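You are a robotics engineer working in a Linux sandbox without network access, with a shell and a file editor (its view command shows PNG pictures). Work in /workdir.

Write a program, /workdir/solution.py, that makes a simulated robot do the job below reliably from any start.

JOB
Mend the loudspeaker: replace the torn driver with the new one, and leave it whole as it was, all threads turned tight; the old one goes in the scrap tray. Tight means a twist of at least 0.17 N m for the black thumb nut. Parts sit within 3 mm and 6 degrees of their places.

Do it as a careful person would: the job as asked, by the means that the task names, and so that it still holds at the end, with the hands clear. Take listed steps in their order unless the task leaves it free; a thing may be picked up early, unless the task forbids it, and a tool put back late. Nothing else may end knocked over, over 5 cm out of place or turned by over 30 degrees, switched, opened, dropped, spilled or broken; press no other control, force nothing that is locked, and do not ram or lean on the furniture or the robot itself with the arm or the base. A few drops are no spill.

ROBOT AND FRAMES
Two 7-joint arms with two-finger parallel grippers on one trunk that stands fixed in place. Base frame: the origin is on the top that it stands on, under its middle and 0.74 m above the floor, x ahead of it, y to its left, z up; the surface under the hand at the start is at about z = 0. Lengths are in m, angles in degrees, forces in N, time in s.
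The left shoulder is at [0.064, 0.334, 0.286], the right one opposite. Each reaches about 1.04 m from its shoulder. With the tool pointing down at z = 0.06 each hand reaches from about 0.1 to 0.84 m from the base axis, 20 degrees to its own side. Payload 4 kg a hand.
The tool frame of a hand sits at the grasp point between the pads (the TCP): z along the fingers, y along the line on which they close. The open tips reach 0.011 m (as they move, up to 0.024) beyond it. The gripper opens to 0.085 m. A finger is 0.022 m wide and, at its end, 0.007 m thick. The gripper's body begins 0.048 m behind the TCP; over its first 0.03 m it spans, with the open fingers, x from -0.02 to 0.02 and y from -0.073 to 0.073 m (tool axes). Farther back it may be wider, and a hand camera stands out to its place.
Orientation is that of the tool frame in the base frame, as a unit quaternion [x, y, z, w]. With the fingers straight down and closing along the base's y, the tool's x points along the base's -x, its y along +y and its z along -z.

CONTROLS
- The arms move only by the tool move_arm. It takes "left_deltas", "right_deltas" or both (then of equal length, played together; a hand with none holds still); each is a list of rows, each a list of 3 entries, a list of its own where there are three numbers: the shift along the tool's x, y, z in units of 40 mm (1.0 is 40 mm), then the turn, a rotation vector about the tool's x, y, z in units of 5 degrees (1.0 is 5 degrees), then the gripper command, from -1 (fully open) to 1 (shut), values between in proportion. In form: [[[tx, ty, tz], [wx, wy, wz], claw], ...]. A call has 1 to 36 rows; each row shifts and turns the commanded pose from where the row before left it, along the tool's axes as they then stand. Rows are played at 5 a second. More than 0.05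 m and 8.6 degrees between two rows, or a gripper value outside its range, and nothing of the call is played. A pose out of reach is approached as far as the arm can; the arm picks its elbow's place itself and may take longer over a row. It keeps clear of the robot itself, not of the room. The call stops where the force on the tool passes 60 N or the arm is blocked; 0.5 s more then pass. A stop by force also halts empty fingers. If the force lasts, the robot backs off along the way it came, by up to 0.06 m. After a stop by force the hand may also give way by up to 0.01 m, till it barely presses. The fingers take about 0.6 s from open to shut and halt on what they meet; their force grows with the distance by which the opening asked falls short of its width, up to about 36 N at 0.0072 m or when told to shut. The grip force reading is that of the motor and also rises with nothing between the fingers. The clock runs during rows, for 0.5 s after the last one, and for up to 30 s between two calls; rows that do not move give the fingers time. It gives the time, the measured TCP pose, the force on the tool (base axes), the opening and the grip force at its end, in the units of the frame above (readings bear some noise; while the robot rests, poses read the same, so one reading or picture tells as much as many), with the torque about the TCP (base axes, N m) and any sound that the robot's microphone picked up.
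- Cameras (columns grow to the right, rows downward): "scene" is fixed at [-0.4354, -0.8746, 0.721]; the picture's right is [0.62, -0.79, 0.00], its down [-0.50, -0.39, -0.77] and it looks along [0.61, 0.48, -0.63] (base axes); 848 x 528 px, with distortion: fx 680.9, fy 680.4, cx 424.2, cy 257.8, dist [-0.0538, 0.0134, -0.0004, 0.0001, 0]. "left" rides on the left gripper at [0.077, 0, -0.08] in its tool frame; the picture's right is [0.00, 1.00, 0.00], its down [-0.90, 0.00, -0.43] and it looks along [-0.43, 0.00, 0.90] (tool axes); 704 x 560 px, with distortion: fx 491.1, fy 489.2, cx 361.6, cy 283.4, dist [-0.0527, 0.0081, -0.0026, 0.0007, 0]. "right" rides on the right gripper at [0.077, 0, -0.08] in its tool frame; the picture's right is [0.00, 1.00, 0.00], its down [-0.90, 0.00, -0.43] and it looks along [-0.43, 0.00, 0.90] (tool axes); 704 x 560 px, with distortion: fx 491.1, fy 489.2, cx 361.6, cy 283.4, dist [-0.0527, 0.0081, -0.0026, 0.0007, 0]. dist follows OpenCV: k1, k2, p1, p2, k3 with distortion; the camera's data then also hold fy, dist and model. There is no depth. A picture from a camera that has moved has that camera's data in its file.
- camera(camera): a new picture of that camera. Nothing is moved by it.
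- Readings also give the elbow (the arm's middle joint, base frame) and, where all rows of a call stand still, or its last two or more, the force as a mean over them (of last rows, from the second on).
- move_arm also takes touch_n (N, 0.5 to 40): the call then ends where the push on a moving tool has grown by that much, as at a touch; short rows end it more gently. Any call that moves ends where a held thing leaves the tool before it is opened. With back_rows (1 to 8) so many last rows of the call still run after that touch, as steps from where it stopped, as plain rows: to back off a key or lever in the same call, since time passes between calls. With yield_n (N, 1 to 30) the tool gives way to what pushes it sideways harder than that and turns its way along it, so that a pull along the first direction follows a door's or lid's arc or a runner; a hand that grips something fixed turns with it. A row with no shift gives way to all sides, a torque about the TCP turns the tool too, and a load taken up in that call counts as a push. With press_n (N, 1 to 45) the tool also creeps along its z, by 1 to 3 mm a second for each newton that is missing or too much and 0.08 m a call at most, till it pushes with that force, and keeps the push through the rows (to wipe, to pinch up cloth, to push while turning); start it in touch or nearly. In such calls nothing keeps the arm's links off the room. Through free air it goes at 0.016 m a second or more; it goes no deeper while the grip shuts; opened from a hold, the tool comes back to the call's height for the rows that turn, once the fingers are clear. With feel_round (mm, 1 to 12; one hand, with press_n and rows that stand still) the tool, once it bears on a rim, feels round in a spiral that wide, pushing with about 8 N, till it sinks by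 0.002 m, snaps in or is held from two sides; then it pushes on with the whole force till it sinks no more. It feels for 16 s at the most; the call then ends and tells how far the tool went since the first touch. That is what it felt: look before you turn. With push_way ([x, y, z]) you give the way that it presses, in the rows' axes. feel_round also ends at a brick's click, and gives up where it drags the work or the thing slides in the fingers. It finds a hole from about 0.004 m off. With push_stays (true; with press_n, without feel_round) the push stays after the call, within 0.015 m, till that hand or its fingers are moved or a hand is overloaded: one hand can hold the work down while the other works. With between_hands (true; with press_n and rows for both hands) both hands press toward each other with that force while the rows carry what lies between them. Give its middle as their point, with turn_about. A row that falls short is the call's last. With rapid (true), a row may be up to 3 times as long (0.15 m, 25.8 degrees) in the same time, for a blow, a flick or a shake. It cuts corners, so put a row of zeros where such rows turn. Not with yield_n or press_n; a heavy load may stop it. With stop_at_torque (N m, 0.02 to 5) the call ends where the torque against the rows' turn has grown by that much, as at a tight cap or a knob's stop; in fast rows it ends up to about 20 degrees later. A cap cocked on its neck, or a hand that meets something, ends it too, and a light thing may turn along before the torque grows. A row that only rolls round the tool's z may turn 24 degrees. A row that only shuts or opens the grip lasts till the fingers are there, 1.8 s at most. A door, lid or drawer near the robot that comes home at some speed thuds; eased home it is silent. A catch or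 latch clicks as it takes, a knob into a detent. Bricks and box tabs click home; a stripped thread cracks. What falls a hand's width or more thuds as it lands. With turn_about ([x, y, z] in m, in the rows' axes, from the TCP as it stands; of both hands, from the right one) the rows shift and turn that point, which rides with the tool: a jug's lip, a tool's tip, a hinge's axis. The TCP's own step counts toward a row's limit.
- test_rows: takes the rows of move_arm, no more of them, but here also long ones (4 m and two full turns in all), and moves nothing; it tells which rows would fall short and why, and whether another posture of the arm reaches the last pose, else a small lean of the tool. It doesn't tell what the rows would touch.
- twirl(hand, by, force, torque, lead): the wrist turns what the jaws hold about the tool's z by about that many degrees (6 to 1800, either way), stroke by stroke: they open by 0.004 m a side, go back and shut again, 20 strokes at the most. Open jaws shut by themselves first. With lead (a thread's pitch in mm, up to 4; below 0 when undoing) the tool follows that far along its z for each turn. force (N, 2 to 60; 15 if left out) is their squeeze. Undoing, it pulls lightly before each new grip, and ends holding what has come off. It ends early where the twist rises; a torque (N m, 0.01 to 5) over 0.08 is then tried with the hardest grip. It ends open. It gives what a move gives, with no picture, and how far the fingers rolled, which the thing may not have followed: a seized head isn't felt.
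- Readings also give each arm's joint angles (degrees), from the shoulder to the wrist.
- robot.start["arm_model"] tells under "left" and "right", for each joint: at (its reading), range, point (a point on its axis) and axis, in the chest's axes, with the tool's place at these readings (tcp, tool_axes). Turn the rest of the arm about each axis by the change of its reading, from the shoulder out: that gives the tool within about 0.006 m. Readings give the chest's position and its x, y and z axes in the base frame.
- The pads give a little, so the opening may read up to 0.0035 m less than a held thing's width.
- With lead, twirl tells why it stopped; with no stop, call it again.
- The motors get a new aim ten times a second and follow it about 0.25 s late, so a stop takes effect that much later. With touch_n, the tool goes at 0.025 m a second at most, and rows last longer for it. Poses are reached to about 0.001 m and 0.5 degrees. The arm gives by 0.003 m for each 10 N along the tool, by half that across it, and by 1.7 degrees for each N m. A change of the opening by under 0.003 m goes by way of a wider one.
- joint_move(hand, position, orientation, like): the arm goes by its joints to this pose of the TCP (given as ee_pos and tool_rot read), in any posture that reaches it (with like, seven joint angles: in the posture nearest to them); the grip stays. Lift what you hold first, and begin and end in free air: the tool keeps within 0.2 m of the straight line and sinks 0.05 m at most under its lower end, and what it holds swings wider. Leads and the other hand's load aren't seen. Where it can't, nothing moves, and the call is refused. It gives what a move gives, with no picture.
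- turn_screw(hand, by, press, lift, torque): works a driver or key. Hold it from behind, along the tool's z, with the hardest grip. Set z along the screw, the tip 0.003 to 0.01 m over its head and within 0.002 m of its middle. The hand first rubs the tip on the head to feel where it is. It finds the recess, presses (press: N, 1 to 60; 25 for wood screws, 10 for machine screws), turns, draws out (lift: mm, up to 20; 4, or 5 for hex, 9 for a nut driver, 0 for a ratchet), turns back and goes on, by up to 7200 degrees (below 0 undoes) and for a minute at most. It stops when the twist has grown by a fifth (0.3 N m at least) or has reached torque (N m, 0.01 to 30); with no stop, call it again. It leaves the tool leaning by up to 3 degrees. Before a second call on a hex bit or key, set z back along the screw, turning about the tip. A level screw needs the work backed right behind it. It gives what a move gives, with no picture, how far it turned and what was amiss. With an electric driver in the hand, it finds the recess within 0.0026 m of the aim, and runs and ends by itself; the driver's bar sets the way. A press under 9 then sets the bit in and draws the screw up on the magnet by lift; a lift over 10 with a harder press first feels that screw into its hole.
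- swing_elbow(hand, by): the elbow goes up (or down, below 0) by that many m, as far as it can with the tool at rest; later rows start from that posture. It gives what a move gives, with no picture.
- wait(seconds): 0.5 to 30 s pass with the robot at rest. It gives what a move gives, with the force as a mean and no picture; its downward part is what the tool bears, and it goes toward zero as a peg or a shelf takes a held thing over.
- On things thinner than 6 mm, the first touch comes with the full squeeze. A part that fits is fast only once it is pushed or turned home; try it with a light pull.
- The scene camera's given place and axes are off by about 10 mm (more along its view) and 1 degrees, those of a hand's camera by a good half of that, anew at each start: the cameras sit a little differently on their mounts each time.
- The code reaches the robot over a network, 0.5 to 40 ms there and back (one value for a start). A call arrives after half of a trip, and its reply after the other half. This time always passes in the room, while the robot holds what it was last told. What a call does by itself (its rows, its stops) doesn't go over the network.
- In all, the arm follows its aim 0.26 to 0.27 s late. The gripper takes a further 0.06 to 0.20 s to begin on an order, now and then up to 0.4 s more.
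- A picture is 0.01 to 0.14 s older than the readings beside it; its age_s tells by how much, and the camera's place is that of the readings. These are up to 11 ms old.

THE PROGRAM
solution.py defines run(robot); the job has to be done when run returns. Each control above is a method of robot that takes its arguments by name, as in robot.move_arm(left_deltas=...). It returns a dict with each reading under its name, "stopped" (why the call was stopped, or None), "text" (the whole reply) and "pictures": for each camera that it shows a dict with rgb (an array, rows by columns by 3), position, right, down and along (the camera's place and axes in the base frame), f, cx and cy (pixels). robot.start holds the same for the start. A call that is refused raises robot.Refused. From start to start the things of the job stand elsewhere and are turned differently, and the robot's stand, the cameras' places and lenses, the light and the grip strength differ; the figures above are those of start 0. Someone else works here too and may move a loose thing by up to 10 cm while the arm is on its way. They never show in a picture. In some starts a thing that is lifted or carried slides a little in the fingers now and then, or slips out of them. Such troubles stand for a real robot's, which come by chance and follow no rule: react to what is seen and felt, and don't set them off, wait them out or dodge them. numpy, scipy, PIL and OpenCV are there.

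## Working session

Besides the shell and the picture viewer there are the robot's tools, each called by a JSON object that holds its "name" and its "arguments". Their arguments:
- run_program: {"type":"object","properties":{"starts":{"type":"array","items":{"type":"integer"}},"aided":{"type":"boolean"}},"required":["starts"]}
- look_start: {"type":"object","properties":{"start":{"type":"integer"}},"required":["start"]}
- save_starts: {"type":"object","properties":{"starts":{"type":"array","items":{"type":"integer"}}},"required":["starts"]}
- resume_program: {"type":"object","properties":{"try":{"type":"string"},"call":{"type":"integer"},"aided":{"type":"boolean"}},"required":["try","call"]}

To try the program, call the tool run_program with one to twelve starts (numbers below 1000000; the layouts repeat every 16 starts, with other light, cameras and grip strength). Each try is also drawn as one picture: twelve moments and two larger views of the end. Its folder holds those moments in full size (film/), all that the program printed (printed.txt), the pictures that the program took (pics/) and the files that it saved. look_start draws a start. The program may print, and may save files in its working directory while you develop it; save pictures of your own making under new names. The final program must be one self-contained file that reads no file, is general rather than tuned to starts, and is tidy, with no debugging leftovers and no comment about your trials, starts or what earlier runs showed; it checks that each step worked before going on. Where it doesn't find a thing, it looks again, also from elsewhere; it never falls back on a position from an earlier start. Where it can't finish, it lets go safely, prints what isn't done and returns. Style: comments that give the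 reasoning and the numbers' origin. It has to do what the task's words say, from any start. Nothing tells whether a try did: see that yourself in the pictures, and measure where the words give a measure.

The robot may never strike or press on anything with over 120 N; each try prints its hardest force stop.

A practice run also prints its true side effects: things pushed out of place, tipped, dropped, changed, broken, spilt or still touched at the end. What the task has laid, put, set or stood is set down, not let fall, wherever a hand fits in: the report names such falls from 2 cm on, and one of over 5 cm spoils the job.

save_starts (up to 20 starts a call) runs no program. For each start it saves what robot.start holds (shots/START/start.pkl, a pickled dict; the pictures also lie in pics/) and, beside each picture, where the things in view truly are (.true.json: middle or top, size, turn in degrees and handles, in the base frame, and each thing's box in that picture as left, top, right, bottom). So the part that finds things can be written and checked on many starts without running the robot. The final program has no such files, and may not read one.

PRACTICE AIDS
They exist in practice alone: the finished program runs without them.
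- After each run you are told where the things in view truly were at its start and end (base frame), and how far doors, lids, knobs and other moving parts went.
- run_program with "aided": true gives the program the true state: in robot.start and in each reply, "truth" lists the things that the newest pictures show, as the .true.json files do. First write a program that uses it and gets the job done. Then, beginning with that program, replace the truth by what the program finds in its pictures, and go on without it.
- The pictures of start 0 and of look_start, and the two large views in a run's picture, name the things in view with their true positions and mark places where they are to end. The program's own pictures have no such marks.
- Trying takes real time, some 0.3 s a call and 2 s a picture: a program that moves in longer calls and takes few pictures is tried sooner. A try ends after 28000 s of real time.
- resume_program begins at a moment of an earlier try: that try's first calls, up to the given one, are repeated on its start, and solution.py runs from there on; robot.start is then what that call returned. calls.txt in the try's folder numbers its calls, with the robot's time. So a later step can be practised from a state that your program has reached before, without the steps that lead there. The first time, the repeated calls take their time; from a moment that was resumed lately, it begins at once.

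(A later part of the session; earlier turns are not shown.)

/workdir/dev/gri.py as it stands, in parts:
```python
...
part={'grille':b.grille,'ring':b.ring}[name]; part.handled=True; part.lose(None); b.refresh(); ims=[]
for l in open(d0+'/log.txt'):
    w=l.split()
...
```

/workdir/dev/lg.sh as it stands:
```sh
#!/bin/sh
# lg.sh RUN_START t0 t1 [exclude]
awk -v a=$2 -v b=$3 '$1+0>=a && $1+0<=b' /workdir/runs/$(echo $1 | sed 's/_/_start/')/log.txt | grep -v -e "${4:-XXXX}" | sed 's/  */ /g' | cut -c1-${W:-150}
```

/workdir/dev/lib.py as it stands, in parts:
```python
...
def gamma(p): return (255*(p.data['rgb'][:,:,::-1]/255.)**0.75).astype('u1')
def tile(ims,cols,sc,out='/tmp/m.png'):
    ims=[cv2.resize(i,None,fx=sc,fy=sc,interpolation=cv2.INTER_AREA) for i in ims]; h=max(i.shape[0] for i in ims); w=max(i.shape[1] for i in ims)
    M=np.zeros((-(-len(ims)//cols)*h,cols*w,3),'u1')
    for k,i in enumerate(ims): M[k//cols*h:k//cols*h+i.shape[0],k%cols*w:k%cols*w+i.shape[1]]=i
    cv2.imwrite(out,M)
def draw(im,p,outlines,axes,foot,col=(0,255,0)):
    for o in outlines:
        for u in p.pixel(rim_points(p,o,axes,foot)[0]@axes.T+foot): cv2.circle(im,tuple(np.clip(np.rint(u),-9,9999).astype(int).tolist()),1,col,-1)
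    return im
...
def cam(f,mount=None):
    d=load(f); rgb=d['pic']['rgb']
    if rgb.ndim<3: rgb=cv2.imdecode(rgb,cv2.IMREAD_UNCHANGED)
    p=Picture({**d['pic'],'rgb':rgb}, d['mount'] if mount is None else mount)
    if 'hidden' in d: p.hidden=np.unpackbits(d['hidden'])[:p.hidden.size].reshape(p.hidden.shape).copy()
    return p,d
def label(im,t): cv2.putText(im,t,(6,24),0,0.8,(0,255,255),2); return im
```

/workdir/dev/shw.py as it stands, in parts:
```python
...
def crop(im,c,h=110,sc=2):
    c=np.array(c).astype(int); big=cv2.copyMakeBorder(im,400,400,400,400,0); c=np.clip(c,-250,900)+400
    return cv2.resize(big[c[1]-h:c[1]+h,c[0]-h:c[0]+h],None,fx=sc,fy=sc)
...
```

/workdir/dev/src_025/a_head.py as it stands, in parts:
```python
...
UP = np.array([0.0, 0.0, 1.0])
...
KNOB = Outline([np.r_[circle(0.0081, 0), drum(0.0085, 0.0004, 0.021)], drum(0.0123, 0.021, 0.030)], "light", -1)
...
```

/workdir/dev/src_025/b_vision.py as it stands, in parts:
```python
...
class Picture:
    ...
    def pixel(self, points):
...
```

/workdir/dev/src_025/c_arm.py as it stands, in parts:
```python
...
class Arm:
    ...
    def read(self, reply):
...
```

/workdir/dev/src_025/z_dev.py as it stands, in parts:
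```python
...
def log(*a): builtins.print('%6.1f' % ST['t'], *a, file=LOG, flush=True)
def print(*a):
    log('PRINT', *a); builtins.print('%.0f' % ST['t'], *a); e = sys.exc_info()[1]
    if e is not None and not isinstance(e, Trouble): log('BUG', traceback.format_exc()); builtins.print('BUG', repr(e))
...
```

{"name": "run_program", "arguments": {"starts": [224,229,235,251,245,226,237,233,234,236,238,231], "aided": true}}

```text
start 224: the program ran to its end; ended at 345 s after 152 calls; force stops 0; side effects: none; picture: runs/025_start224/film.png
truly, at the start (base frame, m): loudspeaker cabinet middle [0.023, -0.55, 0.051], turned -91.0 degrees; new driver middle [0.156, -0.381, 0.019], turned -56.0 degrees; round grille middle [0.039, -0.551, 0.097], turned -91.0 degrees; black thumb nut middle [0.074, -0.551, 0.104], turned -91.0 degrees; black thumb nut middle [0.007, -0.588, 0.104], turned -91.0 degrees; black thumb nut middle [0.009, -0.512, 0.104], turned -91.0 degrees; scrap tray top [0.184, -0.562, 0.004], turned 98.0 degrees; loudspeaker leaflet middle [0.4, -0.416, 0.133], turned -97.0 degrees; scrap tray middle [0.184, -0.562, 0.013], turned 98.0 degrees; camera bracket middle [0.275, 0.18, 0.045], turned -90.0 degrees
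truly, at the end (base frame, m): loudspeaker cabinet middle [0.023, -0.55, 0.051], turned -91.0 degrees; new driver middle [0.156, -0.381, 0.019], turned -56.0 degrees; round grille middle [0.039, -0.551, 0.097], turned -91.0 degrees; black thumb nut middle [0.06, -0.639, 0.011], turned -60.0 degrees; black thumb nut middle [0.008, -0.588, 0.104], turned -91.0 degrees; black thumb nut middle [0.009, -0.512, 0.104], turned -91.0 degrees; scrap tray top [0.184, -0.562, 0.004], turned 98.0 degrees; scrap tray middle [0.184, -0.562, 0.013], turned 98.0 degrees; camera bracket middle [0.275, 0.18, 0.045], turned -90.0 degrees
306 Trying to take off nut 1: it left the fingers (injected)
336 Trying to take off nut 1: no grip gets hold of nut 1 as it lies
336 Trying to take off nut 1: no grip gets hold of nut 1 as it lies
336 Trying to take off nut 1: no grip gets hold of nut 1 as it lies
336 Not done: take off nut 1; take off nut 2; take off nut 3; put the grille on the table; put the spacer ring on the table; put the torn driver in the scrap tray; put the new driver in its place; put the spacer ring in its place; put the grille in its place; screw on nut 1; screw on nut 2; screw on nut 3

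start 229: the program ran to its end; ended at 2497 s after 1111 calls; force stops 0; side effects: none; picture: runs/025_start229/film.png
truly, at the start (base frame, m): loudspeaker cabinet middle [0.161, 0.154, 0.051], turned 77.0 degrees; new driver middle [0.016, 0.11, 0.019], turned -139.0 degrees; round grille middle [0.146, 0.157, 0.097], turned 77.0 degrees; black thumb nut middle [0.111, 0.165, 0.104], turned 77.0 degrees; black thumb nut middle [0.184, 0.187, 0.104], turned 77.0 degrees; black thumb nut middle [0.167, 0.113, 0.104], turned 77.0 degrees; scrap tray top [0.223, 0.416, 0.004], turned -60.0 degrees; scrap tray middle [0.223, 0.416, 0.013], turned -60.0 degrees
truly, at the end (base frame, m): loudspeaker cabinet middle [0.159, 0.152, 0.051], turned 75.0 degrees; round grille middle [0.154, 0.144, 0.097], turned -165.0 degrees; black thumb nut middle [0.11, 0.165, 0.104], turned -179.0 degrees; black thumb nut middle [0.184, 0.184, 0.104], turned 172.0 degrees; black thumb nut middle [0.164, 0.111, 0.104], turned 24.0 degrees; torn driver middle [0.222, 0.415, 0.023], turned -133.0 degrees; scrap tray top [0.223, 0.416, 0.004], turned -60.0 degrees; scrap tray middle [0.223, 0.416, 0.013], turned -60.0 degrees; loudspeaker leaflet middle [-0.172, 0.105, 0.133], turned 91.0 degrees
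902 Trying to put the grille on the table: it left the fingers (injected)
1133 Trying to put the grille on the table: it left the fingers
1404 Trying to put the grille in its place: it left the fingers (injected)
1790 Trying to screw on nut 2: it left the fingers
2494 The loudspeaker is mended.

start 235: the program ran to its end; ended at 1252 s after 644 calls; force stops 0; side effects: none; picture: runs/025_start235/film.png
truly, at the start (base frame, m): loudspeaker cabinet middle [0.096, -0.167, 0.051], turned 144.0 degrees; new driver middle [0.168, 0.041, 0.019], turned 89.0 degrees; round grille middle [0.087, -0.18, 0.097], turned 144.0 degrees; black thumb nut middle [0.066, -0.208, 0.104], turned 144.0 degrees; black thumb nut middle [0.074, -0.132, 0.104], turned 144.0 degrees; black thumb nut middle [0.136, -0.177, 0.104], turned 144.0 degrees; scrap tray top [0.126, 0.169, 0.004], turned 37.0 degrees; red end stop middle [0.22, -0.62, 0.007], turned 90.0 degrees; red end stop middle [0.22, -0.68, 0.007], turned 90.0 degrees; silver thumb nut middle [0.22, -0.75, 0.009], turned 90.0 degrees
truly, at the end (base frame, m): loudspeaker cabinet middle [0.092, -0.171, 0.051], turned 143.0 degrees; new driver middle [0.168, 0.041, 0.019], turned 89.0 degrees; red spacer ring middle [0.087, -0.176, 0.099], turned 143.0 degrees; round grille middle [0.161, -0.019, 0.02], turned 168.0 degrees; black thumb nut middle [0.22, -0.08, 0.015], turned 125.0 degrees; black thumb nut middle [0.221, 0.185, 0.011], turned 147.0 degrees; black thumb nut middle [0.22, -0.261, 0.015], turned -144.0 degrees; torn driver middle [0.087, -0.176, 0.078], turned 143.0 degrees; scrap tray top [0.126, 0.169, 0.004], turned 37.0 degrees; scrap tray middle [0.126, 0.169, 0.013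], turned 37.0 degrees; camera bracket middle [-0.025, -0.73, 0.045], turned 90.0 degrees; green circuit card middle [-0.024, -0.805, 0.031], turned 90.0 degrees; gripper leaflet middle [-0.209, -0.99, 0.133], turned 90.0 degrees; loudspeaker leaflet middle [-0.207, -0.167, 0.133], turned 95.0 degrees; slotted parts holder middle [-0.025, -0.77, 0.012], turned 90.0 degrees; orange finger middle [0.06, -0.745, 0.037], turned 90.0 degrees
1182 Trying to put the grille on the table: it left the fingers (injected)
1229 Trying to put the grille on the table: no grip gets hold of the grille as it lies
1249 Trying to put the grille on the table: no grip gets hold of the grille as it lies
1249 Trying to put the grille on the table: no grip gets hold of the grille as it lies
1249 Not done: put the grille on the table; put the spacer ring on the table; put the torn driver in the scrap tray; put the new driver in its place; put the spacer ring in its place; put the grille in its place; screw on nut 1; screw on nut 2; screw on nut 3

start 251: the program ran to its end; ended at 1456 s after 754 calls; force stops 0; side effects: none; picture: runs/025_start251/film.png
truly, at the start (base frame, m): loudspeaker cabinet middle [0.096, -0.167, 0.051], turned 144.0 degrees; new driver middle [0.168, 0.041, 0.019], turned 89.0 degrees; round grille middle [0.087, -0.18, 0.097], turned 144.0 degrees; black thumb nut middle [0.066, -0.208, 0.104], turned 144.0 degrees; black thumb nut middle [0.074, -0.132, 0.104], turned 144.0 degrees; black thumb nut middle [0.136, -0.177, 0.104], turned 144.0 degrees; scrap tray top [0.126, 0.169, 0.004], turned 37.0 degrees; red end stop middle [0.22, -0.62, 0.007], turned 90.0 degrees; red end stop middle [0.22, -0.68, 0.007], turned 90.0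 degrees
truly, at the end (base frame, m): loudspeaker cabinet middle [0.088, -0.175, 0.051], turned 144.0 degrees; new driver middle [0.167, 0.042, 0.019], turned 88.0 degrees; red spacer ring middle [0.083, -0.18, 0.099], turned 143.0 degrees; round grille middle [0.184, -0.011, 0.012], turned 118.0 degrees; black thumb nut middle [0.238, -0.055, 0.015], turned 109.0 degrees; black thumb nut middle [0.239, -0.14, 0.015], turned -150.0 degrees; black thumb nut middle [0.22, -0.239, 0.015], turned -155.0 degrees; torn driver middle [0.083, -0.18, 0.078], turned 143.0 degrees; scrap tray top [0.126, 0.169, 0.004], turned 37.0 degrees; scrap tray middle [0.126, 0.169, 0.013], turned 37.0 degrees
696 Trying to take off nut 1: it left the fingers
712 Trying to take off nut 1: the fingers shut to 0.000 on nut 1
1370 Trying to put the grille on the table: it left the fingers (injected)
1435 Trying to put the grille on the table: no grip gets hold of the grille as it lies
1454 Trying to put the grille on the table: no grip gets hold of the grille as it lies
1454 Trying to put the grille on the table: no grip gets hold of the grille as it lies
1454 Not done: put the grille on the table; put the spacer ring on the table; put the torn driver in the scrap tray; put the new driver in its place; put the spacer ring in its place; put the grille in its place; screw on nut 1; screw on nut 2; screw on nut 3

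start 245: the program ran to its end; ended at 1604 s after 681 calls; force stops 0; side effects: none; picture: runs/025_start245/film.png
truly, at the start (base frame, m): loudspeaker cabinet middle [0.161, 0.154, 0.051], turned 77.0 degrees; new driver middle [0.016, 0.11, 0.019], turned -139.0 degrees; round grille middle [0.146, 0.157, 0.097], turned 77.0 degrees; black thumb nut middle [0.111, 0.165, 0.104], turned 77.0 degrees; black thumb nut middle [0.184, 0.187, 0.104], turned 77.0 degrees; black thumb nut middle [0.167, 0.113, 0.104], turned 77.0 degrees; scrap tray top [0.223, 0.416, 0.004], turned -60.0 degrees; scrap tray middle [0.223, 0.416, 0.013], turned -60.0 degrees
truly, at the end (base frame, m): loudspeaker cabinet middle [0.161, 0.153, 0.051], turned 76.0 degrees; new driver middle [0.154, 0.154, 0.078], turned -172.0 degrees; red spacer ring middle [0.154, 0.155, 0.099], turned 136.0 degrees; round grille middle [0.187, -0.012, 0.015], turned -133.0 degrees; black thumb nut middle [0.242, -0.02, 0.015], turned 2.0 degrees; black thumb nut middle [0.23, 0.025, 0.015], turned -27.0 degrees; black thumb nut middle [0.22, -0.079, 0.015], turned -127.0 degrees; torn driver middle [0.224, 0.418, 0.023], turned -129.0 degrees; scrap tray top [0.223, 0.416, 0.004], turned -60.0 degrees; loudspeaker leaflet middle [-0.172, 0.105, 0.133], turned 91.0 degrees; red end stop middle [0.22, -0.42, 0.007], turned 90.0 degrees; red end stop middle [0.22, -0.48, 0.007], turned 90.0 degrees; silver thumb nut middle [0.22, -0.55, 0.009], turned 90.0 degrees
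900 Trying to put the grille on the table: it left the fingers (injected)
1458 Trying to put the grille in its place: it left the fingers (injected)
1539 Trying to put the grille in its place: the fingers met something beside the grille
1567 Trying to put the grille in its place: the fingers met something beside the grille
1600 Trying to put the grille in its place: the fingers met something beside the grille
1600 Not done: put the grille in its place; screw on nut 1; screw on nut 2; screw on nut 3

start 226: the program ran to its end; ended at 1152 s after 467 calls; force stops 0; side effects: none; picture: runs/025_start226/film.png
truly, at the start (base frame, m): loudspeaker cabinet middle [0.197, -0.237, 0.051], turned -74.0 degrees; new driver middle [0.164, -0.465, 0.019], turned -129.0 degrees; round grille middle [0.212, -0.233, 0.097], turned -74.0 degrees; black thumb nut middle [0.246, -0.223, 0.104], turned -74.0 degrees; black thumb nut middle [0.193, -0.278, 0.104], turned -74.0 degrees; black thumb nut middle [0.172, -0.205, 0.104], turned -74.0 degrees; scrap tray top [0.419, -0.443, 0.004], turned 0.0 degrees; scrap tray middle [0.419, -0.443, 0.013], turned 0.0 degrees; loudspeaker leaflet middle [0.501, -0.176, 0.133], turned -39.0 degrees
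truly, at the end (base frame, m): loudspeaker cabinet middle [0.198, -0.237, 0.051], turned -73.0 degrees; new driver middle [0.164, -0.465, 0.019], turned -129.0 degrees; red spacer ring middle [0.205, -0.235, 0.099], turned -73.0 degrees; round grille middle [0.239, -0.059, 0.023], turned -120.0 degrees; black thumb nut middle [0.361, -0.299, 0.015], turned 169.0 degrees; black thumb nut middle [0.281, 0.02, 0.015], turned -25.0 degrees; black thumb nut middle [0.213, -0.005, 0.015], turned 17.0 degrees; torn driver middle [0.205, -0.235, 0.078], turned -73.0 degrees; scrap tray top [0.419, -0.443, 0.004], turned 0.0 degrees; loudspeaker leaflet middle [0.501, -0.176, 0.133], turned -39.0 degrees
988 Trying to put the grille on the table: it left the fingers (injected)
1091 Trying to put the grille on the table: the fingers met something beside the grille
1119 Trying to put the grille on the table: the fingers met something beside the grille
1148 Trying to put the grille on the table: the fingers met something beside the grille
1148 Not done: put the grille on the table; put the spacer ring on the table; put the torn driver in the scrap tray; put the new driver in its place; put the spacer ring in its place; put the grille in its place; screw on nut 1; screw on nut 2; screw on nut 3

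start 237: the program ran to its end; ended at 2381 s after 1133 calls; force stops 0; side effects: none; picture: runs/025_start237/film.png
truly, at the start (base frame, m): loudspeaker cabinet middle [0.277, -0.279, 0.051], turned 5.0 degrees; new driver middle [0.226, -0.473, 0.019], turned -1.0 degrees; round grille middle [0.275, -0.263, 0.097], turned 5.0 degrees; black thumb nut middle [0.273, -0.228, 0.104], turned 5.0 degrees; black thumb nut middle [0.316, -0.291, 0.104], turned 5.0 degrees; black thumb nut middle [0.24, -0.297, 0.104], turned 5.0 degrees; scrap tray top [0.453, -0.452, 0.004], turned -45.0 degrees; scrap tray middle [0.453, -0.452, 0.013], turned -45.0 degrees; loudspeaker leaflet middle [0.499, -0.134, 0.133], turned -30.0 degrees
truly, at the end (base frame, m): loudspeaker cabinet middle [0.276, -0.276, 0.051], turned 4.0 degrees; round grille middle [0.274, -0.26, 0.097], turned 4.0 degrees; black thumb nut middle [0.272, -0.225, 0.104], turned 124.0 degrees; black thumb nut middle [0.315, -0.288, 0.104], turned 78.0 degrees; black thumb nut middle [0.239, -0.294, 0.104], turned -148.0 degrees; torn driver middle [0.457, -0.448, 0.023], turned 50.0 degrees; scrap tray top [0.453, -0.452, 0.004], turned -45.0 degrees; loudspeaker leaflet middle [0.499, -0.134, 0.133], turned -30.0 degrees; scrap tray middle [0.453, -0.452, 0.013], turned -45.0 degrees
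405 Trying to take off nut 1: it left the fingers (injected)
932 Trying to take off nut 2: it left the fingers (injected)
2378 The loudspeaker is mended.

start 233: the program ran to its end; ended at 1526 s after 650 calls; force stops 0; side effects: none; picture: runs/025_start233/film.png
truly, at the start (base frame, m): loudspeaker cabinet middle [0.232, -0.284, 0.051], turned -54.0 degrees; new driver middle [0.262, -0.516, 0.019], turned -11.0 degrees; round grille middle [0.245, -0.275, 0.097], turned -54.0 degrees; black thumb nut middle [0.273, -0.254, 0.104], turned -54.0 degrees; black thumb nut middle [0.242, -0.323, 0.104], turned -54.0 degrees; black thumb nut middle [0.197, -0.262, 0.104], turned -54.0 degrees; scrap tray top [0.391, -0.425, 0.004], turned 159.0 degrees; loudspeaker leaflet middle [0.509, -0.19, 0.133], turned -46.0 degrees; scrap tray middle [0.391, -0.425, 0.013], turned 159.0 degrees
truly, at the end (base frame, m): loudspeaker cabinet middle [0.231, -0.283, 0.051], turned -54.0 degrees; new driver middle [0.237, -0.279, 0.078], turned 9.0 degrees; red spacer ring middle [0.237, -0.279, 0.099], turned -112.0 degrees; round grille middle [0.142, -0.173, 0.012], turned -39.0 degrees; black thumb nut middle [0.24, -0.001, 0.015], turned 114.0 degrees; black thumb nut middle [0.094, -0.167, 0.015], turned 112.0 degrees; black thumb nut middle [0.295, -0.062, 0.015], turned -2.0 degrees; torn driver middle [0.393, -0.42, 0.023], turned -44.0 degrees; scrap tray top [0.391, -0.425, 0.004], turned 159.0 degrees; loudspeaker leaflet middle [0.513, -0.189, 0.133], turned -47.0 degrees; scrap tray middle [0.391, -0.425, 0.013], turned 159.0 degrees
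901 Trying to put the grille on the table: it left the fingers (injected)
996 Trying to put the grille on the table: the fingers shut to 0.013 on the grille
1375 Trying to put the grille in its place: it left the fingers (injected)
1470 Trying to put the grille in its place: the fingers met something beside the grille
1497 Trying to put the grille in its place: the fingers met something beside the grille
1522 Trying to put the grille in its place: the fingers met something beside the grille
1522 Not done: put the grille in its place; screw on nut 1; screw on nut 2; screw on nut 3

start 234: the program ran to its end; ended at 2508 s after 1158 calls; force stops 0; side effects: none; picture: runs/025_start234/film.png
truly, at the start (base frame, m): loudspeaker cabinet middle [0.218, -0.225, 0.051], turned -103.0 degrees; new driver middle [0.268, -0.506, 0.019], turned 34.0 degrees; round grille middle [0.233, -0.228, 0.097], turned -103.0 degrees; black thumb nut middle [0.267, -0.236, 0.104], turned -103.0 degrees; black thumb nut middle [0.194, -0.258, 0.104], turned -103.0 degrees; black thumb nut middle [0.212, -0.184, 0.104], turned -103.0 degrees; scrap tray top [0.453, -0.452, 0.004], turned -45.0 degrees; loudspeaker leaflet middle [0.499, -0.185, 0.133], turned -45.0 degrees; scrap tray middle [0.453, -0.452, 0.013], turned -45.0 degrees
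truly, at the end (base frame, m): loudspeaker cabinet middle [0.218, -0.226, 0.051], turned -105.0 degrees; round grille middle [0.233, -0.229, 0.097], turned -105.0 degrees; black thumb nut middle [0.267, -0.239, 0.104], turned -118.0 degrees; black thumb nut middle [0.193, -0.258, 0.104], turned 104.0 degrees; black thumb nut middle [0.213, -0.185, 0.104], turned 31.0 degrees; torn driver middle [0.455, -0.451, 0.023], turned -35.0 degrees; scrap tray top [0.453, -0.452, 0.004], turned -45.0 degrees; loudspeaker leaflet middle [0.5, -0.184, 0.133], turned -46.0 degrees; scrap tray middle [0.453, -0.452, 0.013], turned -45.0 degrees
969 Trying to put the grille on the table: it left the fingers (injected)
1293 Trying to put the grille in its place: it left the fingers (injected)
1455 Trying to put the grille in its place: the left hand touches something
2505 The loudspeaker is mended.

start 236: the program ran to its end; ended at 2190 s after 1016 calls; force stops 0; side effects: none; picture: runs/025_start236/film.png
truly, at the start (base frame, m): loudspeaker cabinet middle [0.239, -0.253, 0.051], turned -41.0 degrees; round grille middle [0.249, -0.241, 0.097], turned -41.0 degrees; black thumb nut middle [0.273, -0.214, 0.104], turned -41.0 degrees; black thumb nut middle [0.258, -0.289, 0.104], turned -41.0 degrees; black thumb nut middle [0.201, -0.239, 0.104], turned -41.0 degrees; scrap tray top [0.382, -0.382, 0.004], turned -45.0 degrees; loudspeaker leaflet middle [0.373, -0.022, 0.133], turned -36.0 degrees; scrap tray middle [0.382, -0.382, 0.013], turned -45.0 degrees
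truly, at the end (base frame, m): loudspeaker cabinet middle [0.238, -0.248, 0.051], turned -46.0 degrees; round grille middle [0.233, -0.241, 0.097], turned 74.0 degrees; black thumb nut middle [0.274, -0.212, 0.104], turned 89.0 degrees; black thumb nut middle [0.254, -0.286, 0.104], turned 19.0 degrees; black thumb nut middle [0.2, -0.231, 0.104], turned -33.0 degrees; torn driver middle [0.387, -0.385, 0.023], turned -7.0 degrees; scrap tray top [0.382, -0.382, 0.004], turned -45.0 degrees; scrap tray middle [0.382, -0.382, 0.013], turned -45.0 degrees; loudspeaker leaflet middle [0.373, -0.022, 0.133], turned -36.0 degrees
935 Trying to put the grille on the table: it left the fingers (injected)
1242 Trying to put the grille in its place: it left the fingers (injected)
2187 The loudspeaker is mended.

start 238: the program ran to its end; ended at 1629 s after 748 calls; force stops 0; side effects: none; picture: runs/025_start238/film.png
truly, at the start (base frame, m): loudspeaker cabinet middle [0.251, -0.267, 0.051], turned 0.0 degrees; new driver middle [0.308, -0.566, 0.019], turned 108.0 degrees; round grille middle [0.251, -0.251, 0.097], turned 0.0 degrees; black thumb nut middle [0.251, -0.216, 0.104], turned 0.0 degrees; black thumb nut middle [0.289, -0.282, 0.104], turned 0.0 degrees; black thumb nut middle [0.213, -0.282, 0.104], turned 0.0 degrees; scrap tray top [0.39, -0.419, 0.004], turned -57.0 degrees; loudspeaker leaflet middle [0.499, -0.113, 0.133], turned -60.0 degrees; scrap tray middle [0.39, -0.419, 0.013], turned -57.0 degrees
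truly, at the end (base frame, m): loudspeaker cabinet middle [0.251, -0.266, 0.051], turned 0.0 degrees; round grille middle [0.252, -0.251, 0.097], turned 0.0 degrees; black thumb nut middle [0.251, -0.215, 0.104], turned 86.0 degrees; black thumb nut middle [0.2, -0.06, 0.015], turned 94.0 degrees; black thumb nut middle [0.245, -0.173, 0.015], turned 142.0 degrees; torn driver middle [0.39, -0.418, 0.023], turned 25.0 degrees; scrap tray top [0.39, -0.419, 0.004], turned -57.0 degrees; loudspeaker leaflet middle [0.499, -0.113, 0.133], turned -60.0 degrees; scrap tray middle [0.39, -0.419, 0.013], turned -57.0 degrees
1617 Trying to screw on nut 2: nut 2 has fallen over
1617 Trying to screw on nut 2: no grip gets hold of nut 2 as it lies
1617 Trying to screw on nut 2: no grip gets hold of nut 2 as it lies
1617 Trying to screw on nut 2: no grip gets hold of nut 2 as it lies
1617 Not done: screw on nut 2; screw on nut 3

start 231: the program ran to its end; ended at 1972 s after 924 calls; force stops 0; side effects: none; picture: runs/025_start231/film.png
truly, at the start (base frame, m): loudspeaker cabinet middle [0.228, -0.359, 0.051], turned -61.0 degrees; new driver middle [0.335, -0.569, 0.019], turned 21.0 degrees; round grille middle [0.242, -0.351, 0.097], turned -61.0 degrees; black thumb nut middle [0.273, -0.334, 0.104], turned -61.0 degrees; black thumb nut middle [0.234, -0.399, 0.104], turned -61.0 degrees; black thumb nut middle [0.197, -0.333, 0.104], turned -61.0 degrees; scrap tray top [0.453, -0.453, 0.004], turned -45.0 degrees; loudspeaker leaflet middle [0.405, -0.11, 0.133], turned -34.0 degrees; scrap tray middle [0.453, -0.453, 0.013], turned -45.0 degrees
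truly, at the end (base frame, m): loudspeaker cabinet middle [0.233, -0.362, 0.051], turned -62.0 degrees; round grille middle [0.246, -0.355, 0.097], turned -62.0 degrees; black thumb nut middle [0.278, -0.338, 0.104], turned 55.0 degrees; black thumb nut middle [0.238, -0.402, 0.104], turned -70.0 degrees; black thumb nut middle [0.202, -0.335, 0.104], turned -63.0 degrees; torn driver middle [0.456, -0.449, 0.023], turned -59.0 degrees; scrap tray top [0.453, -0.453, 0.004], turned -45.0 degrees; loudspeaker leaflet middle [0.405, -0.11, 0.133], turned -34.0 degrees; scrap tray middle [0.453, -0.453, 0.013], turned -45.0 degrees
1968 The loudspeaker is mended.
```

```bash
cd /workdir; for f in runs/0{1,2}*_start*/log.txt; do grep -H -e "left the tool" -e "is not in the fingers" -e "has slid" $f | grep -v "text \[" | sed 's/runs\///; s/\/log.txt//; s/_start/_/; s/; the commanded pose is now the measured one//; s/stopped in //; s/: the held thing left the tool//' | cut -c1-150; done | head -60; for s in 224 229 235 251 245 226 237 233 234 236; do grep -H INJECT runs/025_start$s/log.txt | sed 's/runs\/025_start//; s/\/log.txt//'; done
```

```text
010_14:turn 5 t954 [ 290.4 -282.4  108.9] yaw 48.7 f [ 0.1 -0.2  2.7] tz 0.01 w 0.0003 27.9 q3 14 row 2 (left hand); the commanded pose is now the 
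010_14:     s allow a turn about the tool's z of: [310.0, -70.0] | chest position: [0.0001, 0.0001, 0.2858] | chest axes: [[1.0, 0.0, 0.0], [0.0, 1.0,
010_14:held t956 [ 290.3 -282.8  108.9] yaw 48.5 f [ 0.6 -0.1  0.6] tz 0.01 w 0.0003 27.3 q3 14 row 3 (left hand); the commanded pose is now the 
014_1: 856.0 PRINT Trying to take off nut 3: nut 3 is not in the fingers as it should be
017_114:2084.3 PRINT Trying to screw on nut 3: nut 3 is not in the fingers as it should be
017_114:2088.9 PRINT Trying to screw on nut 3: nut 3 is not in the fingers as it should be
017_114:2093.3 PRINT Trying to screw on nut 3: nut 3 is not in the fingers as it should be
017_114:2097.9 PRINT Trying to screw on nut 3: nut 3 is not in the fingers as it should be
017_118:1578.9 PRINT Trying to screw on nut 2: nut 2 is not in the fingers as it should be
017_118:1583.5 PRINT Trying to screw on nut 2: nut 2 is not in the fingers as it should be
017_118:1588.1 PRINT Trying to screw on nut 2: nut 2 is not in the fingers as it should be
017_118:1592.7 PRINT Trying to screw on nut 2: nut 2 is not in the fingers as it should be
017_121: 665.1    STOP row 12 (left hand) [0.2197, -0.0799, 0.071] [-0.6, 0.2, 0.3] 0.0
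017_123:1427.5 PRINT Trying to take off nut 1: nut 1 is not in the fingers as it should be
017_131:2012.0 PRINT Trying to screw on nut 3: nut 3 is not in the fingers as it should be
017_131:2016.5 PRINT Trying to screw on nut 3: nut 3 is not in the fingers as it should be
017_131:2021.0 PRINT Trying to screw on nut 3: nut 3 is not in the fingers as it should be
017_131:2025.5 PRINT Trying to screw on nut 3: nut 3 is not in the fingers as it should be
017_138:1660.3    STOP row 7 (left hand) [0.4342, 0.0116, 0.2108] [0.3, -1.4, 0.7] 0.0368
017_143:1871.4    STOP row 4 (left hand) [0.2312, -0.2074, 0.1368] [-1.4, 1.5, 0.9] 0.0002
018_15: 176.5    STOP row 8 (right hand) [0.3776, -0.6449, 0.2592] [1.6, 0.1, -0.3] 0.0002
018_2:1685.0    STOP row 7 (left hand) [0.4808, -0.0754, 0.2786] [0.7, 0.3, -0.2] 0.0351
018_2:1906.3    STOP row 12 (left hand) [0.3588, -0.2526, 0.3033] [-0.9, -1.1, 0.9] 0.029
019_15:4050.3    STOP row 7 (left hand) [0.2519, -0.0307, 0.0646] [0.1, 0.3, -1.2] 0.0002
019_9: 413.6    STOP row 20 (left hand) [0.2132, -0.0271, 0.2011] [0.4, -0.9, 0.1] 0.0
019_9:1421.2    STOP row 7 (left hand) [0.2412, -0.0736, 0.0678] [-0.1, 0.1, -0.4] 0.0002
019_9:2617.5    STOP row 9 (left hand) [0.2182, -0.0777, 0.0653] [0.7, 0.0, 0.4] 0.0
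020_163:1617.9    noway: nut 3 has slid in the fingers
020_163:1632.0 PRINT Trying to screw on nut 3: nut 3 has slid in the fingers
020_166: 908.3    STOP row 14 (left hand) [0.5393, -0.293, 0.0575] [0.7, 0.3, -0.2] 0.0
020_168: 963.0    noway: the new driver has slid in the fingers
020_169: 999.6    STOP row 15 (right hand) [0.2719, -0.3283, 0.1792] [0.1, 0.2, -0.1] 0.0
020_169:1266.5    noway: nut 1 has slid in the fingers
020_169:1279.6 PRINT Trying to screw on nut 1: nut 1 has slid in the fingers
021_178:2391.5    STOP row 7 (right hand) [0.4431, -0.6101, 0.0638] [0.0, 0.3, 1.0] 0.0
021_180:1124.6    STOP row 21 (right hand) [0.4239, -0.5904, 0.0646] [-0.7, -0.1, -0.1] 0.0001
021_180:1650.8    STOP row 7 (right hand) [0.5587, -0.5041, 0.0648] [0.0, -0.1, 0.8] 0.0
021_180:2282.7    STOP row 11 (right hand) [0.5069, -0.5374, 0.065] [-0.2, 0.1, -0.6] 0.0002
021_180:2528.3    STOP row 11 (right hand) [0.4856, -0.5451, 0.1143] [0.7, 0.4, -0.4] 0.0
021_181:2111.1    STOP row 10 (right hand) [0.1592, -0.1808, 0.2604] [-0.2, -0.1, 0.6] 0.0
021_181:2300.1    STOP row 7 (right hand) [-0.0697, -0.1931, 0.0651] [-0.1, 0.0, 0.0] 0.0001
021_183:1217.1    STOP row 7 (right hand) [0.5905, -0.3778, 0.0614] [-0.4, -1.0, 0.0] 0.0001
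021_183:1565.1    STOP row 32 (right hand) [0.6379, -0.3932, 0.0698] [-0.1, 0.1, -0.2] 0.0001
021_187:1599.1    STOP row 13 (right hand) [0.1023, -0.5476, 0.1182] [1.3, 0.5, 0.2] 0.0
021_190: 906.5    STOP row 14 (left hand) [0.09, -0.1394, 0.1569] [-0.2, -0.5, -0.2] 0.0001
022_193:1288.8    STOP row 9 (left hand) [0.2562, 0.1347, 0.2816] [-0.9, -0.2, 0.2] 0.0
022_199:1138.0    STOP row 8 (right hand) [0.0924, -0.2214, 0.2556] [-0.1, -0.1, 0.7] 0.0
022_199:1776.0    STOP row 8 (right hand) [0.7067, -0.3743, 0.082] [-0.9, -0.5, -0.4] 0.0002
023_208: 906.7    noway: the new driver has slid in the fingers
023_210:1083.9    STOP row 7 (right hand) [0.1719, -0.4615, 0.0852] [-0.6, -0.7, -0.3] 0.0
023_213: 937.5    STOP row 11 (right hand) [0.1572, 0.158, 0.1235] [-0.2, -0.2, -0.1] 0.0001
023_213:1097.5    STOP row 7 (right hand) [0.1221, -0.154, 0.0623] [-0.2, 0.6, -0.3] 0.0
023_219:1545.8    STOP row 7 (right hand) [0.04, -0.5241, 0.085] [-0.2, 1.8, -0.3] 0.0
025_229:1133.1    STOP row 13 (left hand) [-0.0482, 0.5204, 0.3291] [-0.4, -0.3, -0.1] 0.0
025_229:1790.4    STOP row 14 (left hand) [0.1839, 0.0495, 0.1712] [0.5, -0.8, -0.7] 0.0
025_251: 695.9    STOP row 1 (left hand) [0.0676, -0.2056, 0.1362] [-1.0, -0.4, -1.3] 0.0002
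224: 303.7 INJECT DROP nut 1 [  58.2 -639.9  131.3]
229: 899.0 INJECT DROP the grille [148.7  17.2 172.1]
229:1401.9 INJECT DROP the grille [-133.5  522.4  266.2]
235:1179.3 INJECT DROP the grille [126.1 -97.1 222.1]
251:1367.7 INJECT DROP the grille [ 105.5 -143.   129.6]
245: 897.2 INJECT DROP the grille [149.9  17.1 172.1]
245:1454.8 INJECT DROP the grille [167.1  53.5 131.1]
226: 985.5 INJECT DROP the grille [224.7 -87.5 129.2]
237: 403.2 INJECT DROP nut 1 [ 267.7 -216.1  290.6]
237: 930.0 INJECT DROP nut 2 [ 239.7 -295.8  221.5]
233: 898.6 INJECT DROP the grille [ 284.2 -111.4  303.8]
233:1372.4 INJECT DROP the grille [ 218.2 -235.1  173.6]
234: 966.6 INJECT DROP the grille [213.2 -28.6 233.9]
234:1290.2 INJECT DROP the grille [ 225.1 -171.6  232. ]
236: 932.3 INJECT DROP the grille [ 115.8 -167.   128.3]
236:1238.9 INJECT DROP the grille [ 374.1 -336.3  131.1]
```

```bash
cd /workdir && W=190 sh dev/lg.sh 025_238 1545 1630 "twist" | tail -32; cat dev/shw.py dev/exa.py
```

```text
1546.4 fallen [ 245.7 -172.2 31.7] ['0.49 l164 z1', '0.40 l130 z-2']
1546.4 examine False [ 239.9 -165. 0. ] | err [-5.1 8. 0. ] yaw 142.0 tilt 0
1566.0 drive left (236.9 -230.1 200.5 y-75.0 t25.0) top 0.20 q [65. 28. -9.] elb 0.03
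1574.4 drive left (274.6 -275.1 208.1 y0.0 t-15.0) top 0.21 q [65. 58. 5.] elb 0.00
1581.6 drive left (261.8 -252.8 208.1 y60.0 t-15.0) top 0.21 q [73. 40. 16.] elb 0.04
1581.6 fallen [ 248.9 -275.1 100. ] ['0.40 l158 z70', '0.39 l102 z76']
1581.6 fallen [ 254.8 -255.3 42.9] ['0.40 l21 z28', '0.38 l42 z33']
1581.6 fallen [ 244.2 -263.9 15.6] ['0.41 l47 z-1', '0.37 l74 z14']
1581.6 examine False [ 248.9 -275.1 85. ] | err [ -2.1 -60.1 -4. ] yaw 86.0 tilt 0
1598.7 drive left (400.1 -230.1 335.7 y-30.0 t25.0) top 0.34 q [72. 33. 12.] elb 0.02
1598.7 likely nut 2 [(0.93, [245.0, -170.1, 0.0]), (0.64, [287.1, -198.7, 85.0]), (0.53, [269.1, -174.0, 0.0])]
1604.9 drive left (270.2 -181.8 208.6 y-45.0 t12.0) top 0.34 q [73. 30. 4.] elb 0.00
1610.9 drive left (280.4 -223.6 208.1 y-105.0 t-15.0) top 0.21 q [70. 57. -8.] elb 0.02
1617.4 drive left (288.9 -198.7 211.3 y-180.0 t0.0) top 0.21 q [ 53. 44. -30.] elb 0.08
1617.4 fallen [ 287.1 -198.7 100. ] ['0.16 l131 z85', '0.15 l51 z74']
1617.4 fallen [ 247.3 -174.7 17.4] ['0.71 l19 z0']
1617.4 fallen [ 251. -178.6 45.2] ['0.61 l145 z16', '0.46 l180 z20']
1617.4 examine True [ 287.1 -198.7 85. ] | err [36.1 16.3 -4. ] yaw 86.0 tilt 0
1617.4 find_part nut 2 lean 19.05624975417298 yaw -140 [ 244.9 -172.5 0. ] | err [-0.1 0.5 0. ] yaw 142.0 tilt 0
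1617.4 replan: nut 2 was moved
1617.4 PRINT Trying to screw on nut 2: nut 2 has fallen over
1617.4 STEP 11 screw on nut 2 calls 746 cpu 85
1617.4 noway: no grip gets hold of nut 2 as it lies
1617.4 PRINT Trying to screw on nut 2: no grip gets hold of nut 2 as it lies
1617.4 STEP 11 screw on nut 2 calls 746 cpu 85
1617.4 noway: no grip gets hold of nut 2 as it lies
1617.4 PRINT Trying to screw on nut 2: no grip gets hold of nut 2 as it lies
1617.4 STEP 11 screw on nut 2 calls 746 cpu 86
1617.4 noway: no grip gets hold of nut 2 as it lies
1617.4 PRINT Trying to screw on nut 2: no grip gets hold of nut 2 as it lies
1617.4 PRINT Not done: screw on nut 2; screw on nut 3
1628.8 END calls 748 pics 93 cpu 86
# shw.py run:time:name ...  crops round the true thing
exec(open('/workdir/dev/lib.py').read())
import sys
def nearest_cam(run,t):
    fs=sorted(glob.glob(f'/workdir/runs/{run.replace("_","_start")}/cam_*.pkl')); return min(fs,key=lambda f:abs(float(f[-10:-4])-t))
def crop(im,c,h=110,sc=2):
    c=np.array(c).astype(int); big=cv2.copyMakeBorder(im,400,400,400,400,0); c=np.clip(c,-250,900)+400
    return cv2.resize(big[c[1]-h:c[1]+h,c[0]-h:c[0]+h],None,fx=sc,fy=sc)
if __name__=='__main__':
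    ims=[]
    for a in sys.argv[1:]:
        run,t,name=a.split(':'); p,d=cam(nearest_cam(run,float(t)))
        c=[x for x in d['truth'] if name in x['name'] and 'centre' in x]
        if 'nut' in name: c=[x for x in c if abs(x['centre'][2]-0.104)>0.002] or c
        print(a,c[:1])
        im=gamma(p); ims.append(label(crop(im,p.pixel(np.array(c[0]['centre'])) if c else p.middle,130,1.5),a))
    tile(ims,4,1)
# replay of examine on recorded triples
exec(open('/workdir/dev/shw.py').read().split("if __name__")[0])
class S(Scout):
    def __init__(s): pass
    def view(s,*a):
        p,c=s.q.pop(0); return type('A',(),dict(tone=c['tone']))(),p
s=S(); bad=[]; out=[]
for a in sys.argv[1:]:
    d0=f'/workdir/runs/{a.replace("_","_start")}'; fs=sorted(glob.glob(d0+'/cam_*.pkl')); ts=np.array([float(f[-10:-4]) for f in fs]); seen={}
    d=load(d0+'/state_99.pkl'); b=s.bench=Bench(d['bench']['open_spots']); b.tray=d['bench']['tray']; b.set_cabinet(d['bench']['cabinet']); name=None
    for l in open(d0+'/log.txt'):
        w=l.split()
        if len(w)>2 and w[1]=='see_hold': name=w[2] if w[2]=='nut' else w[3]
        if len(w)<2 or w[1]!='examine' or name is None: continue
        k=np.abs(ts-float(w[0])).argmin(); spot=np.array(re.findall(r'-?[\d.]+',l.split('[')[1].split(']')[0]),float)/1000
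        s.q=[cam(f) for f in fs[k-2:k+1]]; pics=[p for p,_ in s.q]
        x=[x for _,c in s.q for x in c['truth'] if 'centre' in x and name in x['name'] and length(np.array(x['centre'][:2])-spot[:2])<0.05 and (name!='nut' or abs(x['centre'][2]-0.104)>0.002)]
        key=(name,tuple(np.round(x[0]['centre'],2)),x[0]['tilt']) if x else 'none'; seen[key]=seen.get(key,0)+1
        if seen[key]>(2 if x else 5): continue
        part={'nut':b.nuts[0],'new':b.new,'spacer':b.ring,'grille':b.grille,'torn':b.torn}[name]; part.handled=True; part.lose(None); t=time.time()
        r=s.examine(part,spot); t=time.time()-t
        if r:
            pts=np.concatenate(part.kind.placed(spin(part.yaw),part.foot)); ax=spin(part.yaw)@[np.sin(np.radians(part.kind.lean)),0,np.cos(np.radians(part.kind.lean))]
            c=part.foot+UP*part.kind.waist+ax*(part.kind.upright.height/2-part.kind.upright.waist)
        ok=(r and x and abs(part.kind.lean-x[-1]['tilt'])<6 and length(c-x[-1]['centre'])<0.003) or (not r and not x)
        out.append(f"{name[:2]}{x[-1]['tilt'] if x else '-'}{'' if ok else '!%s@%s'%(a,w[0])}")
        if not ok:
            print(a,w[0],r,x and (x[-1]['centre'],x[-1]['tilt']),r and (c*1000,part.kind.lean))
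            for p in pics:
                im=gamma(p); im[p.hidden>0,2]=np.minimum(im[p.hidden>0,2].astype(int)+50,255)
                if r: draw(im,p,[part.kind.body],spin(part.yaw),part.foot)
                bad.append(label(crop(im,p.pixel(np.array(x[-1]['centre']) if x else spot),100,1.5),f'{a} {w[0]}'))
        part.lose(None); part.kind=part.kind.upright
print(' '.join(out),'%.1fs'%t)
if bad: tile(bad[:30],6,1,out=f'/tmp/m{sys.argv[1][-1]}.png')
```

```bash
cd /workdir && W=190 sh dev/lg.sh 025_238 1420 1547 "twist" | tail -22; ls runs/025_start238/cam_15* runs/025_start238/cam_16* | xargs -n1 basename | tr '\n' ' '; python3 - <<'E'
exec(open('/workdir/dev/shw.py').read().split("if __name__")[0])
fs=[f for f in sorted(glob.glob('/workdir/runs/025_start238/cam_*.pkl')) if 1500<float(f[-10:-4])]
ims=[]
for f in fs:
    p,d=cam(f); im=gamma(p); c=np.array([0.245,-0.1725,0])
    im[p.hidden>0,2]=np.minimum(im[p.hidden>0,2].astype(int)+50,255)
    ims.append(label(crop(draw(im,p,[KNOB],np.eye(3),c),p.pixel(c+UP*0.015),100,1.5),f[-10:-4]))
tile(ims[:15],5,1)
E
```

```text
1452.1 fallen [234.1 -88.7 134. ] ['0.22 l103 z131', '0.21 l30 z126']
1452.1 examine False [260.4 -99.7 0. ] | err [ 60.4 -39.7 0. ] yaw 94.0 tilt 0
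1464.5 drive left (276.0 11.3 340.4 y-30.0 t12.0) top 0.34 q [73. 3. 13.] elb 0.00
1464.5 likely nut 2 [(0.51, [251.1, -174.0, 0.0]), (0.42, [314.0, -201.0, 85.0]), (0.38, [320.8, -259.4, 0.0])]
1470.1 drive left (153.1 -112.4 340.4 y-45.0 t12.0) top 0.34 q [85. 12. 2.] elb 0.00
1470.1 likely nut 2 [(0.5, [234.7, -236.1, 85.0]), (0.43, [248.2, -180.5, 0.0]), (0.42, [-88.0, -263.8, 0.0])]
1476.9 drive left (248.5 -200.6 200.5 y-60.0 t25.0) top 0.34 q [76. 26. 3.] elb 0.00
1484.5 drive left (297.5 -240.9 208.1 y0.0 t-15.0) top 0.21 q [63. 54. 7.] elb 0.01
1496.4 drive left (258.9 -263.2 208.1 y-120.0 t-15.0) top 0.21 q [75. 62. -8.] elb 0.02
1496.4 fallen [ 271.8 -240.9 100. ] ['0.37 l108 z73', '0.35 l138 z81']
1496.4 fallen [ 244.5 -266.7 43.8] ['0.35 l83 z33', '0.34 l106 z24']
1496.4 fallen [ 231. -254.2 24.6] ['0.38 l89 z16', '0.32 l131 z13']
1496.4 examine False [ 271.8 -240.9 85. ] | err [ 20.8 -25.9 -4. ] yaw 86.0 tilt 0
1507.0 drive left (255.7 -237.0 340.4 y-105.0 t12.0) top 0.34 q [ 60. 35. -15.] elb 0.04
1507.0 likely nut 2 [(0.71, [239.9, -165.0, 0.0]), (0.62, [248.9, -275.1, 85.0]), (0.59, [250.6, -252.1, 85.0])]
1513.3 drive left (239.9 -114.3 195.6 y-90.0 t25.0) top 0.34 q [ 45. 19. -20.] elb 0.04
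1524.1 drive left (168.4 -145.9 187.1 y-195.0 t-15.0) top 0.20 q [ 66. 31. -30.] elb 0.08
1546.4 drive left (259.1 -93.5 187.1 y75.0 t-15.0) top 0.20 q [77. 23. 27.] elb 0.05
1546.4 fallen [ 239.9 -165. 15. ] ['0.66 l0 z-1', '0.52 l157 z-5']
1546.4 fallen [ 247.4 -178. 12. ] ['0.52 l157 z-5', '0.48 l18 z-13']
1546.4 fallen [ 245.7 -172.2 31.7] ['0.49 l164 z1', '0.40 l130 z-2']
1546.4 examine False [ 239.9 -165. 0. ] | err [-5.1 8. 0. ] yaw 142.0 tilt 0
cam_1507.0.pkl cam_1513.3.pkl cam_1524.1.pkl cam_1546.4.pkl cam_1566.0.pkl cam_1574.4.pkl cam_1581.6.pkl cam_1598.7.pkl cam_1604.9.pkl cam_1610.9.pkl cam_1617.4.pkl 
```

View /tmp/m.png

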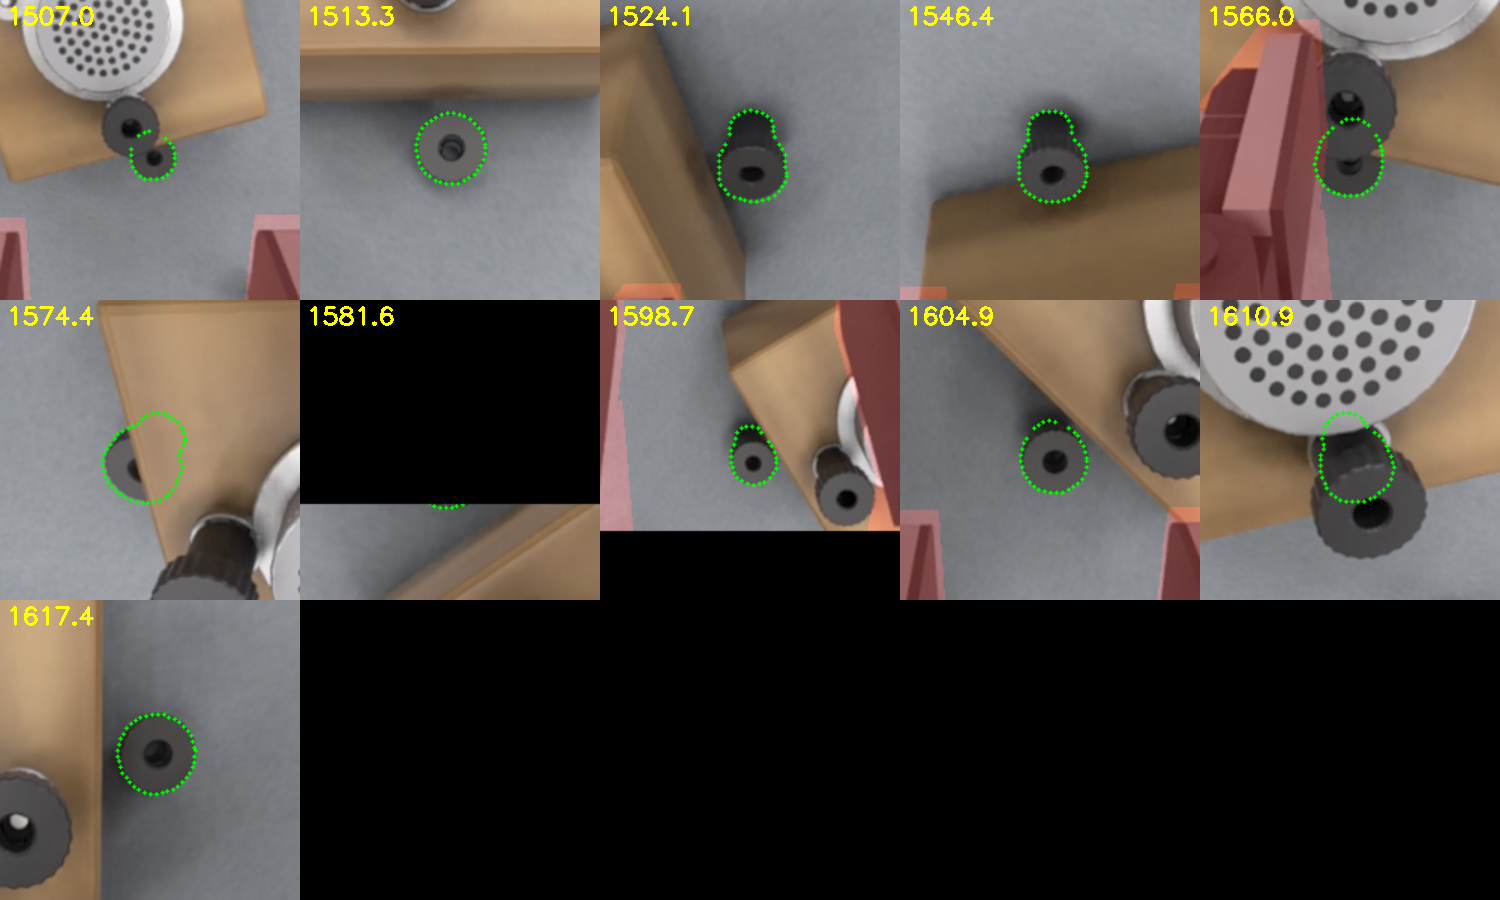

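```bash
cd /workdir && python3 - <<'E'
exec(open('/workdir/dev/shw.py').read().split("if __name__")[0])
ims=[]
for run,name,t0 in (('224','nut',306),('235','grille',1182),('251','grille',1370),('245','grille',1458),('226','grille',988),('233','grille',1375)):
    L=[l for l in open(f'/workdir/runs/025_start{run}/log.txt') if l.split()[1:2]==['find_part'] and float(l.split()[0])>t0]
    t=float(L[0].split()[0]); print(run,L[0][:170].strip(), len(L))
    fs=[f for f in sorted(glob.glob(f'/workdir/runs/025_start{run}/cam_*.pkl')) if float(f[-10:-4])<=t+0.05][-3:]
    for f in fs[:2]:
        p,d=cam(f); im=gamma(p); c=[x for x in d['truth'] if name in x['name'] and 'centre' in x and abs(x['centre'][2]-0.104)>0.003]
        ims.append(label(crop(im,p.pixel(np.array(c[0]['centre'])) if c else p.middle,190,1),run+' '+f[-10:-4]))
tile(ims,4,1)
E
```

```text
224 335.6   find_part nut 1 lean 78.83467446934266 yaw 363 [  69.  -638.3    0. ] | err [9.  0.7 7. ] yaw -60.0 tilt 80 1
235 1229.2   find_part the grille lean 165.84649941935675 yaw 83 [159.8 -26.9   0. ] | err [0.7 0.9 4. ] yaw 168.0 tilt 166 1
251 1434.9   find_part the grille lean 180 yaw 148 [176.9 -15.1   0. ] | err [1.1 0.2 0. ] yaw 118.0 tilt 180 1
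245 1496.8   find_part the grille lean 180 yaw 255 [193.3 -18.1   3.6] | err [ 0.8  0.2 10.6] yaw -134.0 tilt 171 1
226 1039.8   find_part the grille lean 11.57574026907365 yaw 390 [230.6 -59.3   3.7] | err [-1.2 -5.7 17.7] yaw -121.0 tilt 23 1
233 1435.4   find_part the grille lean 180 yaw -9 [ 148.4 -165.1    0. ] | err [0.7 0.7 0. ] yaw -39.0 tilt 180 1
```

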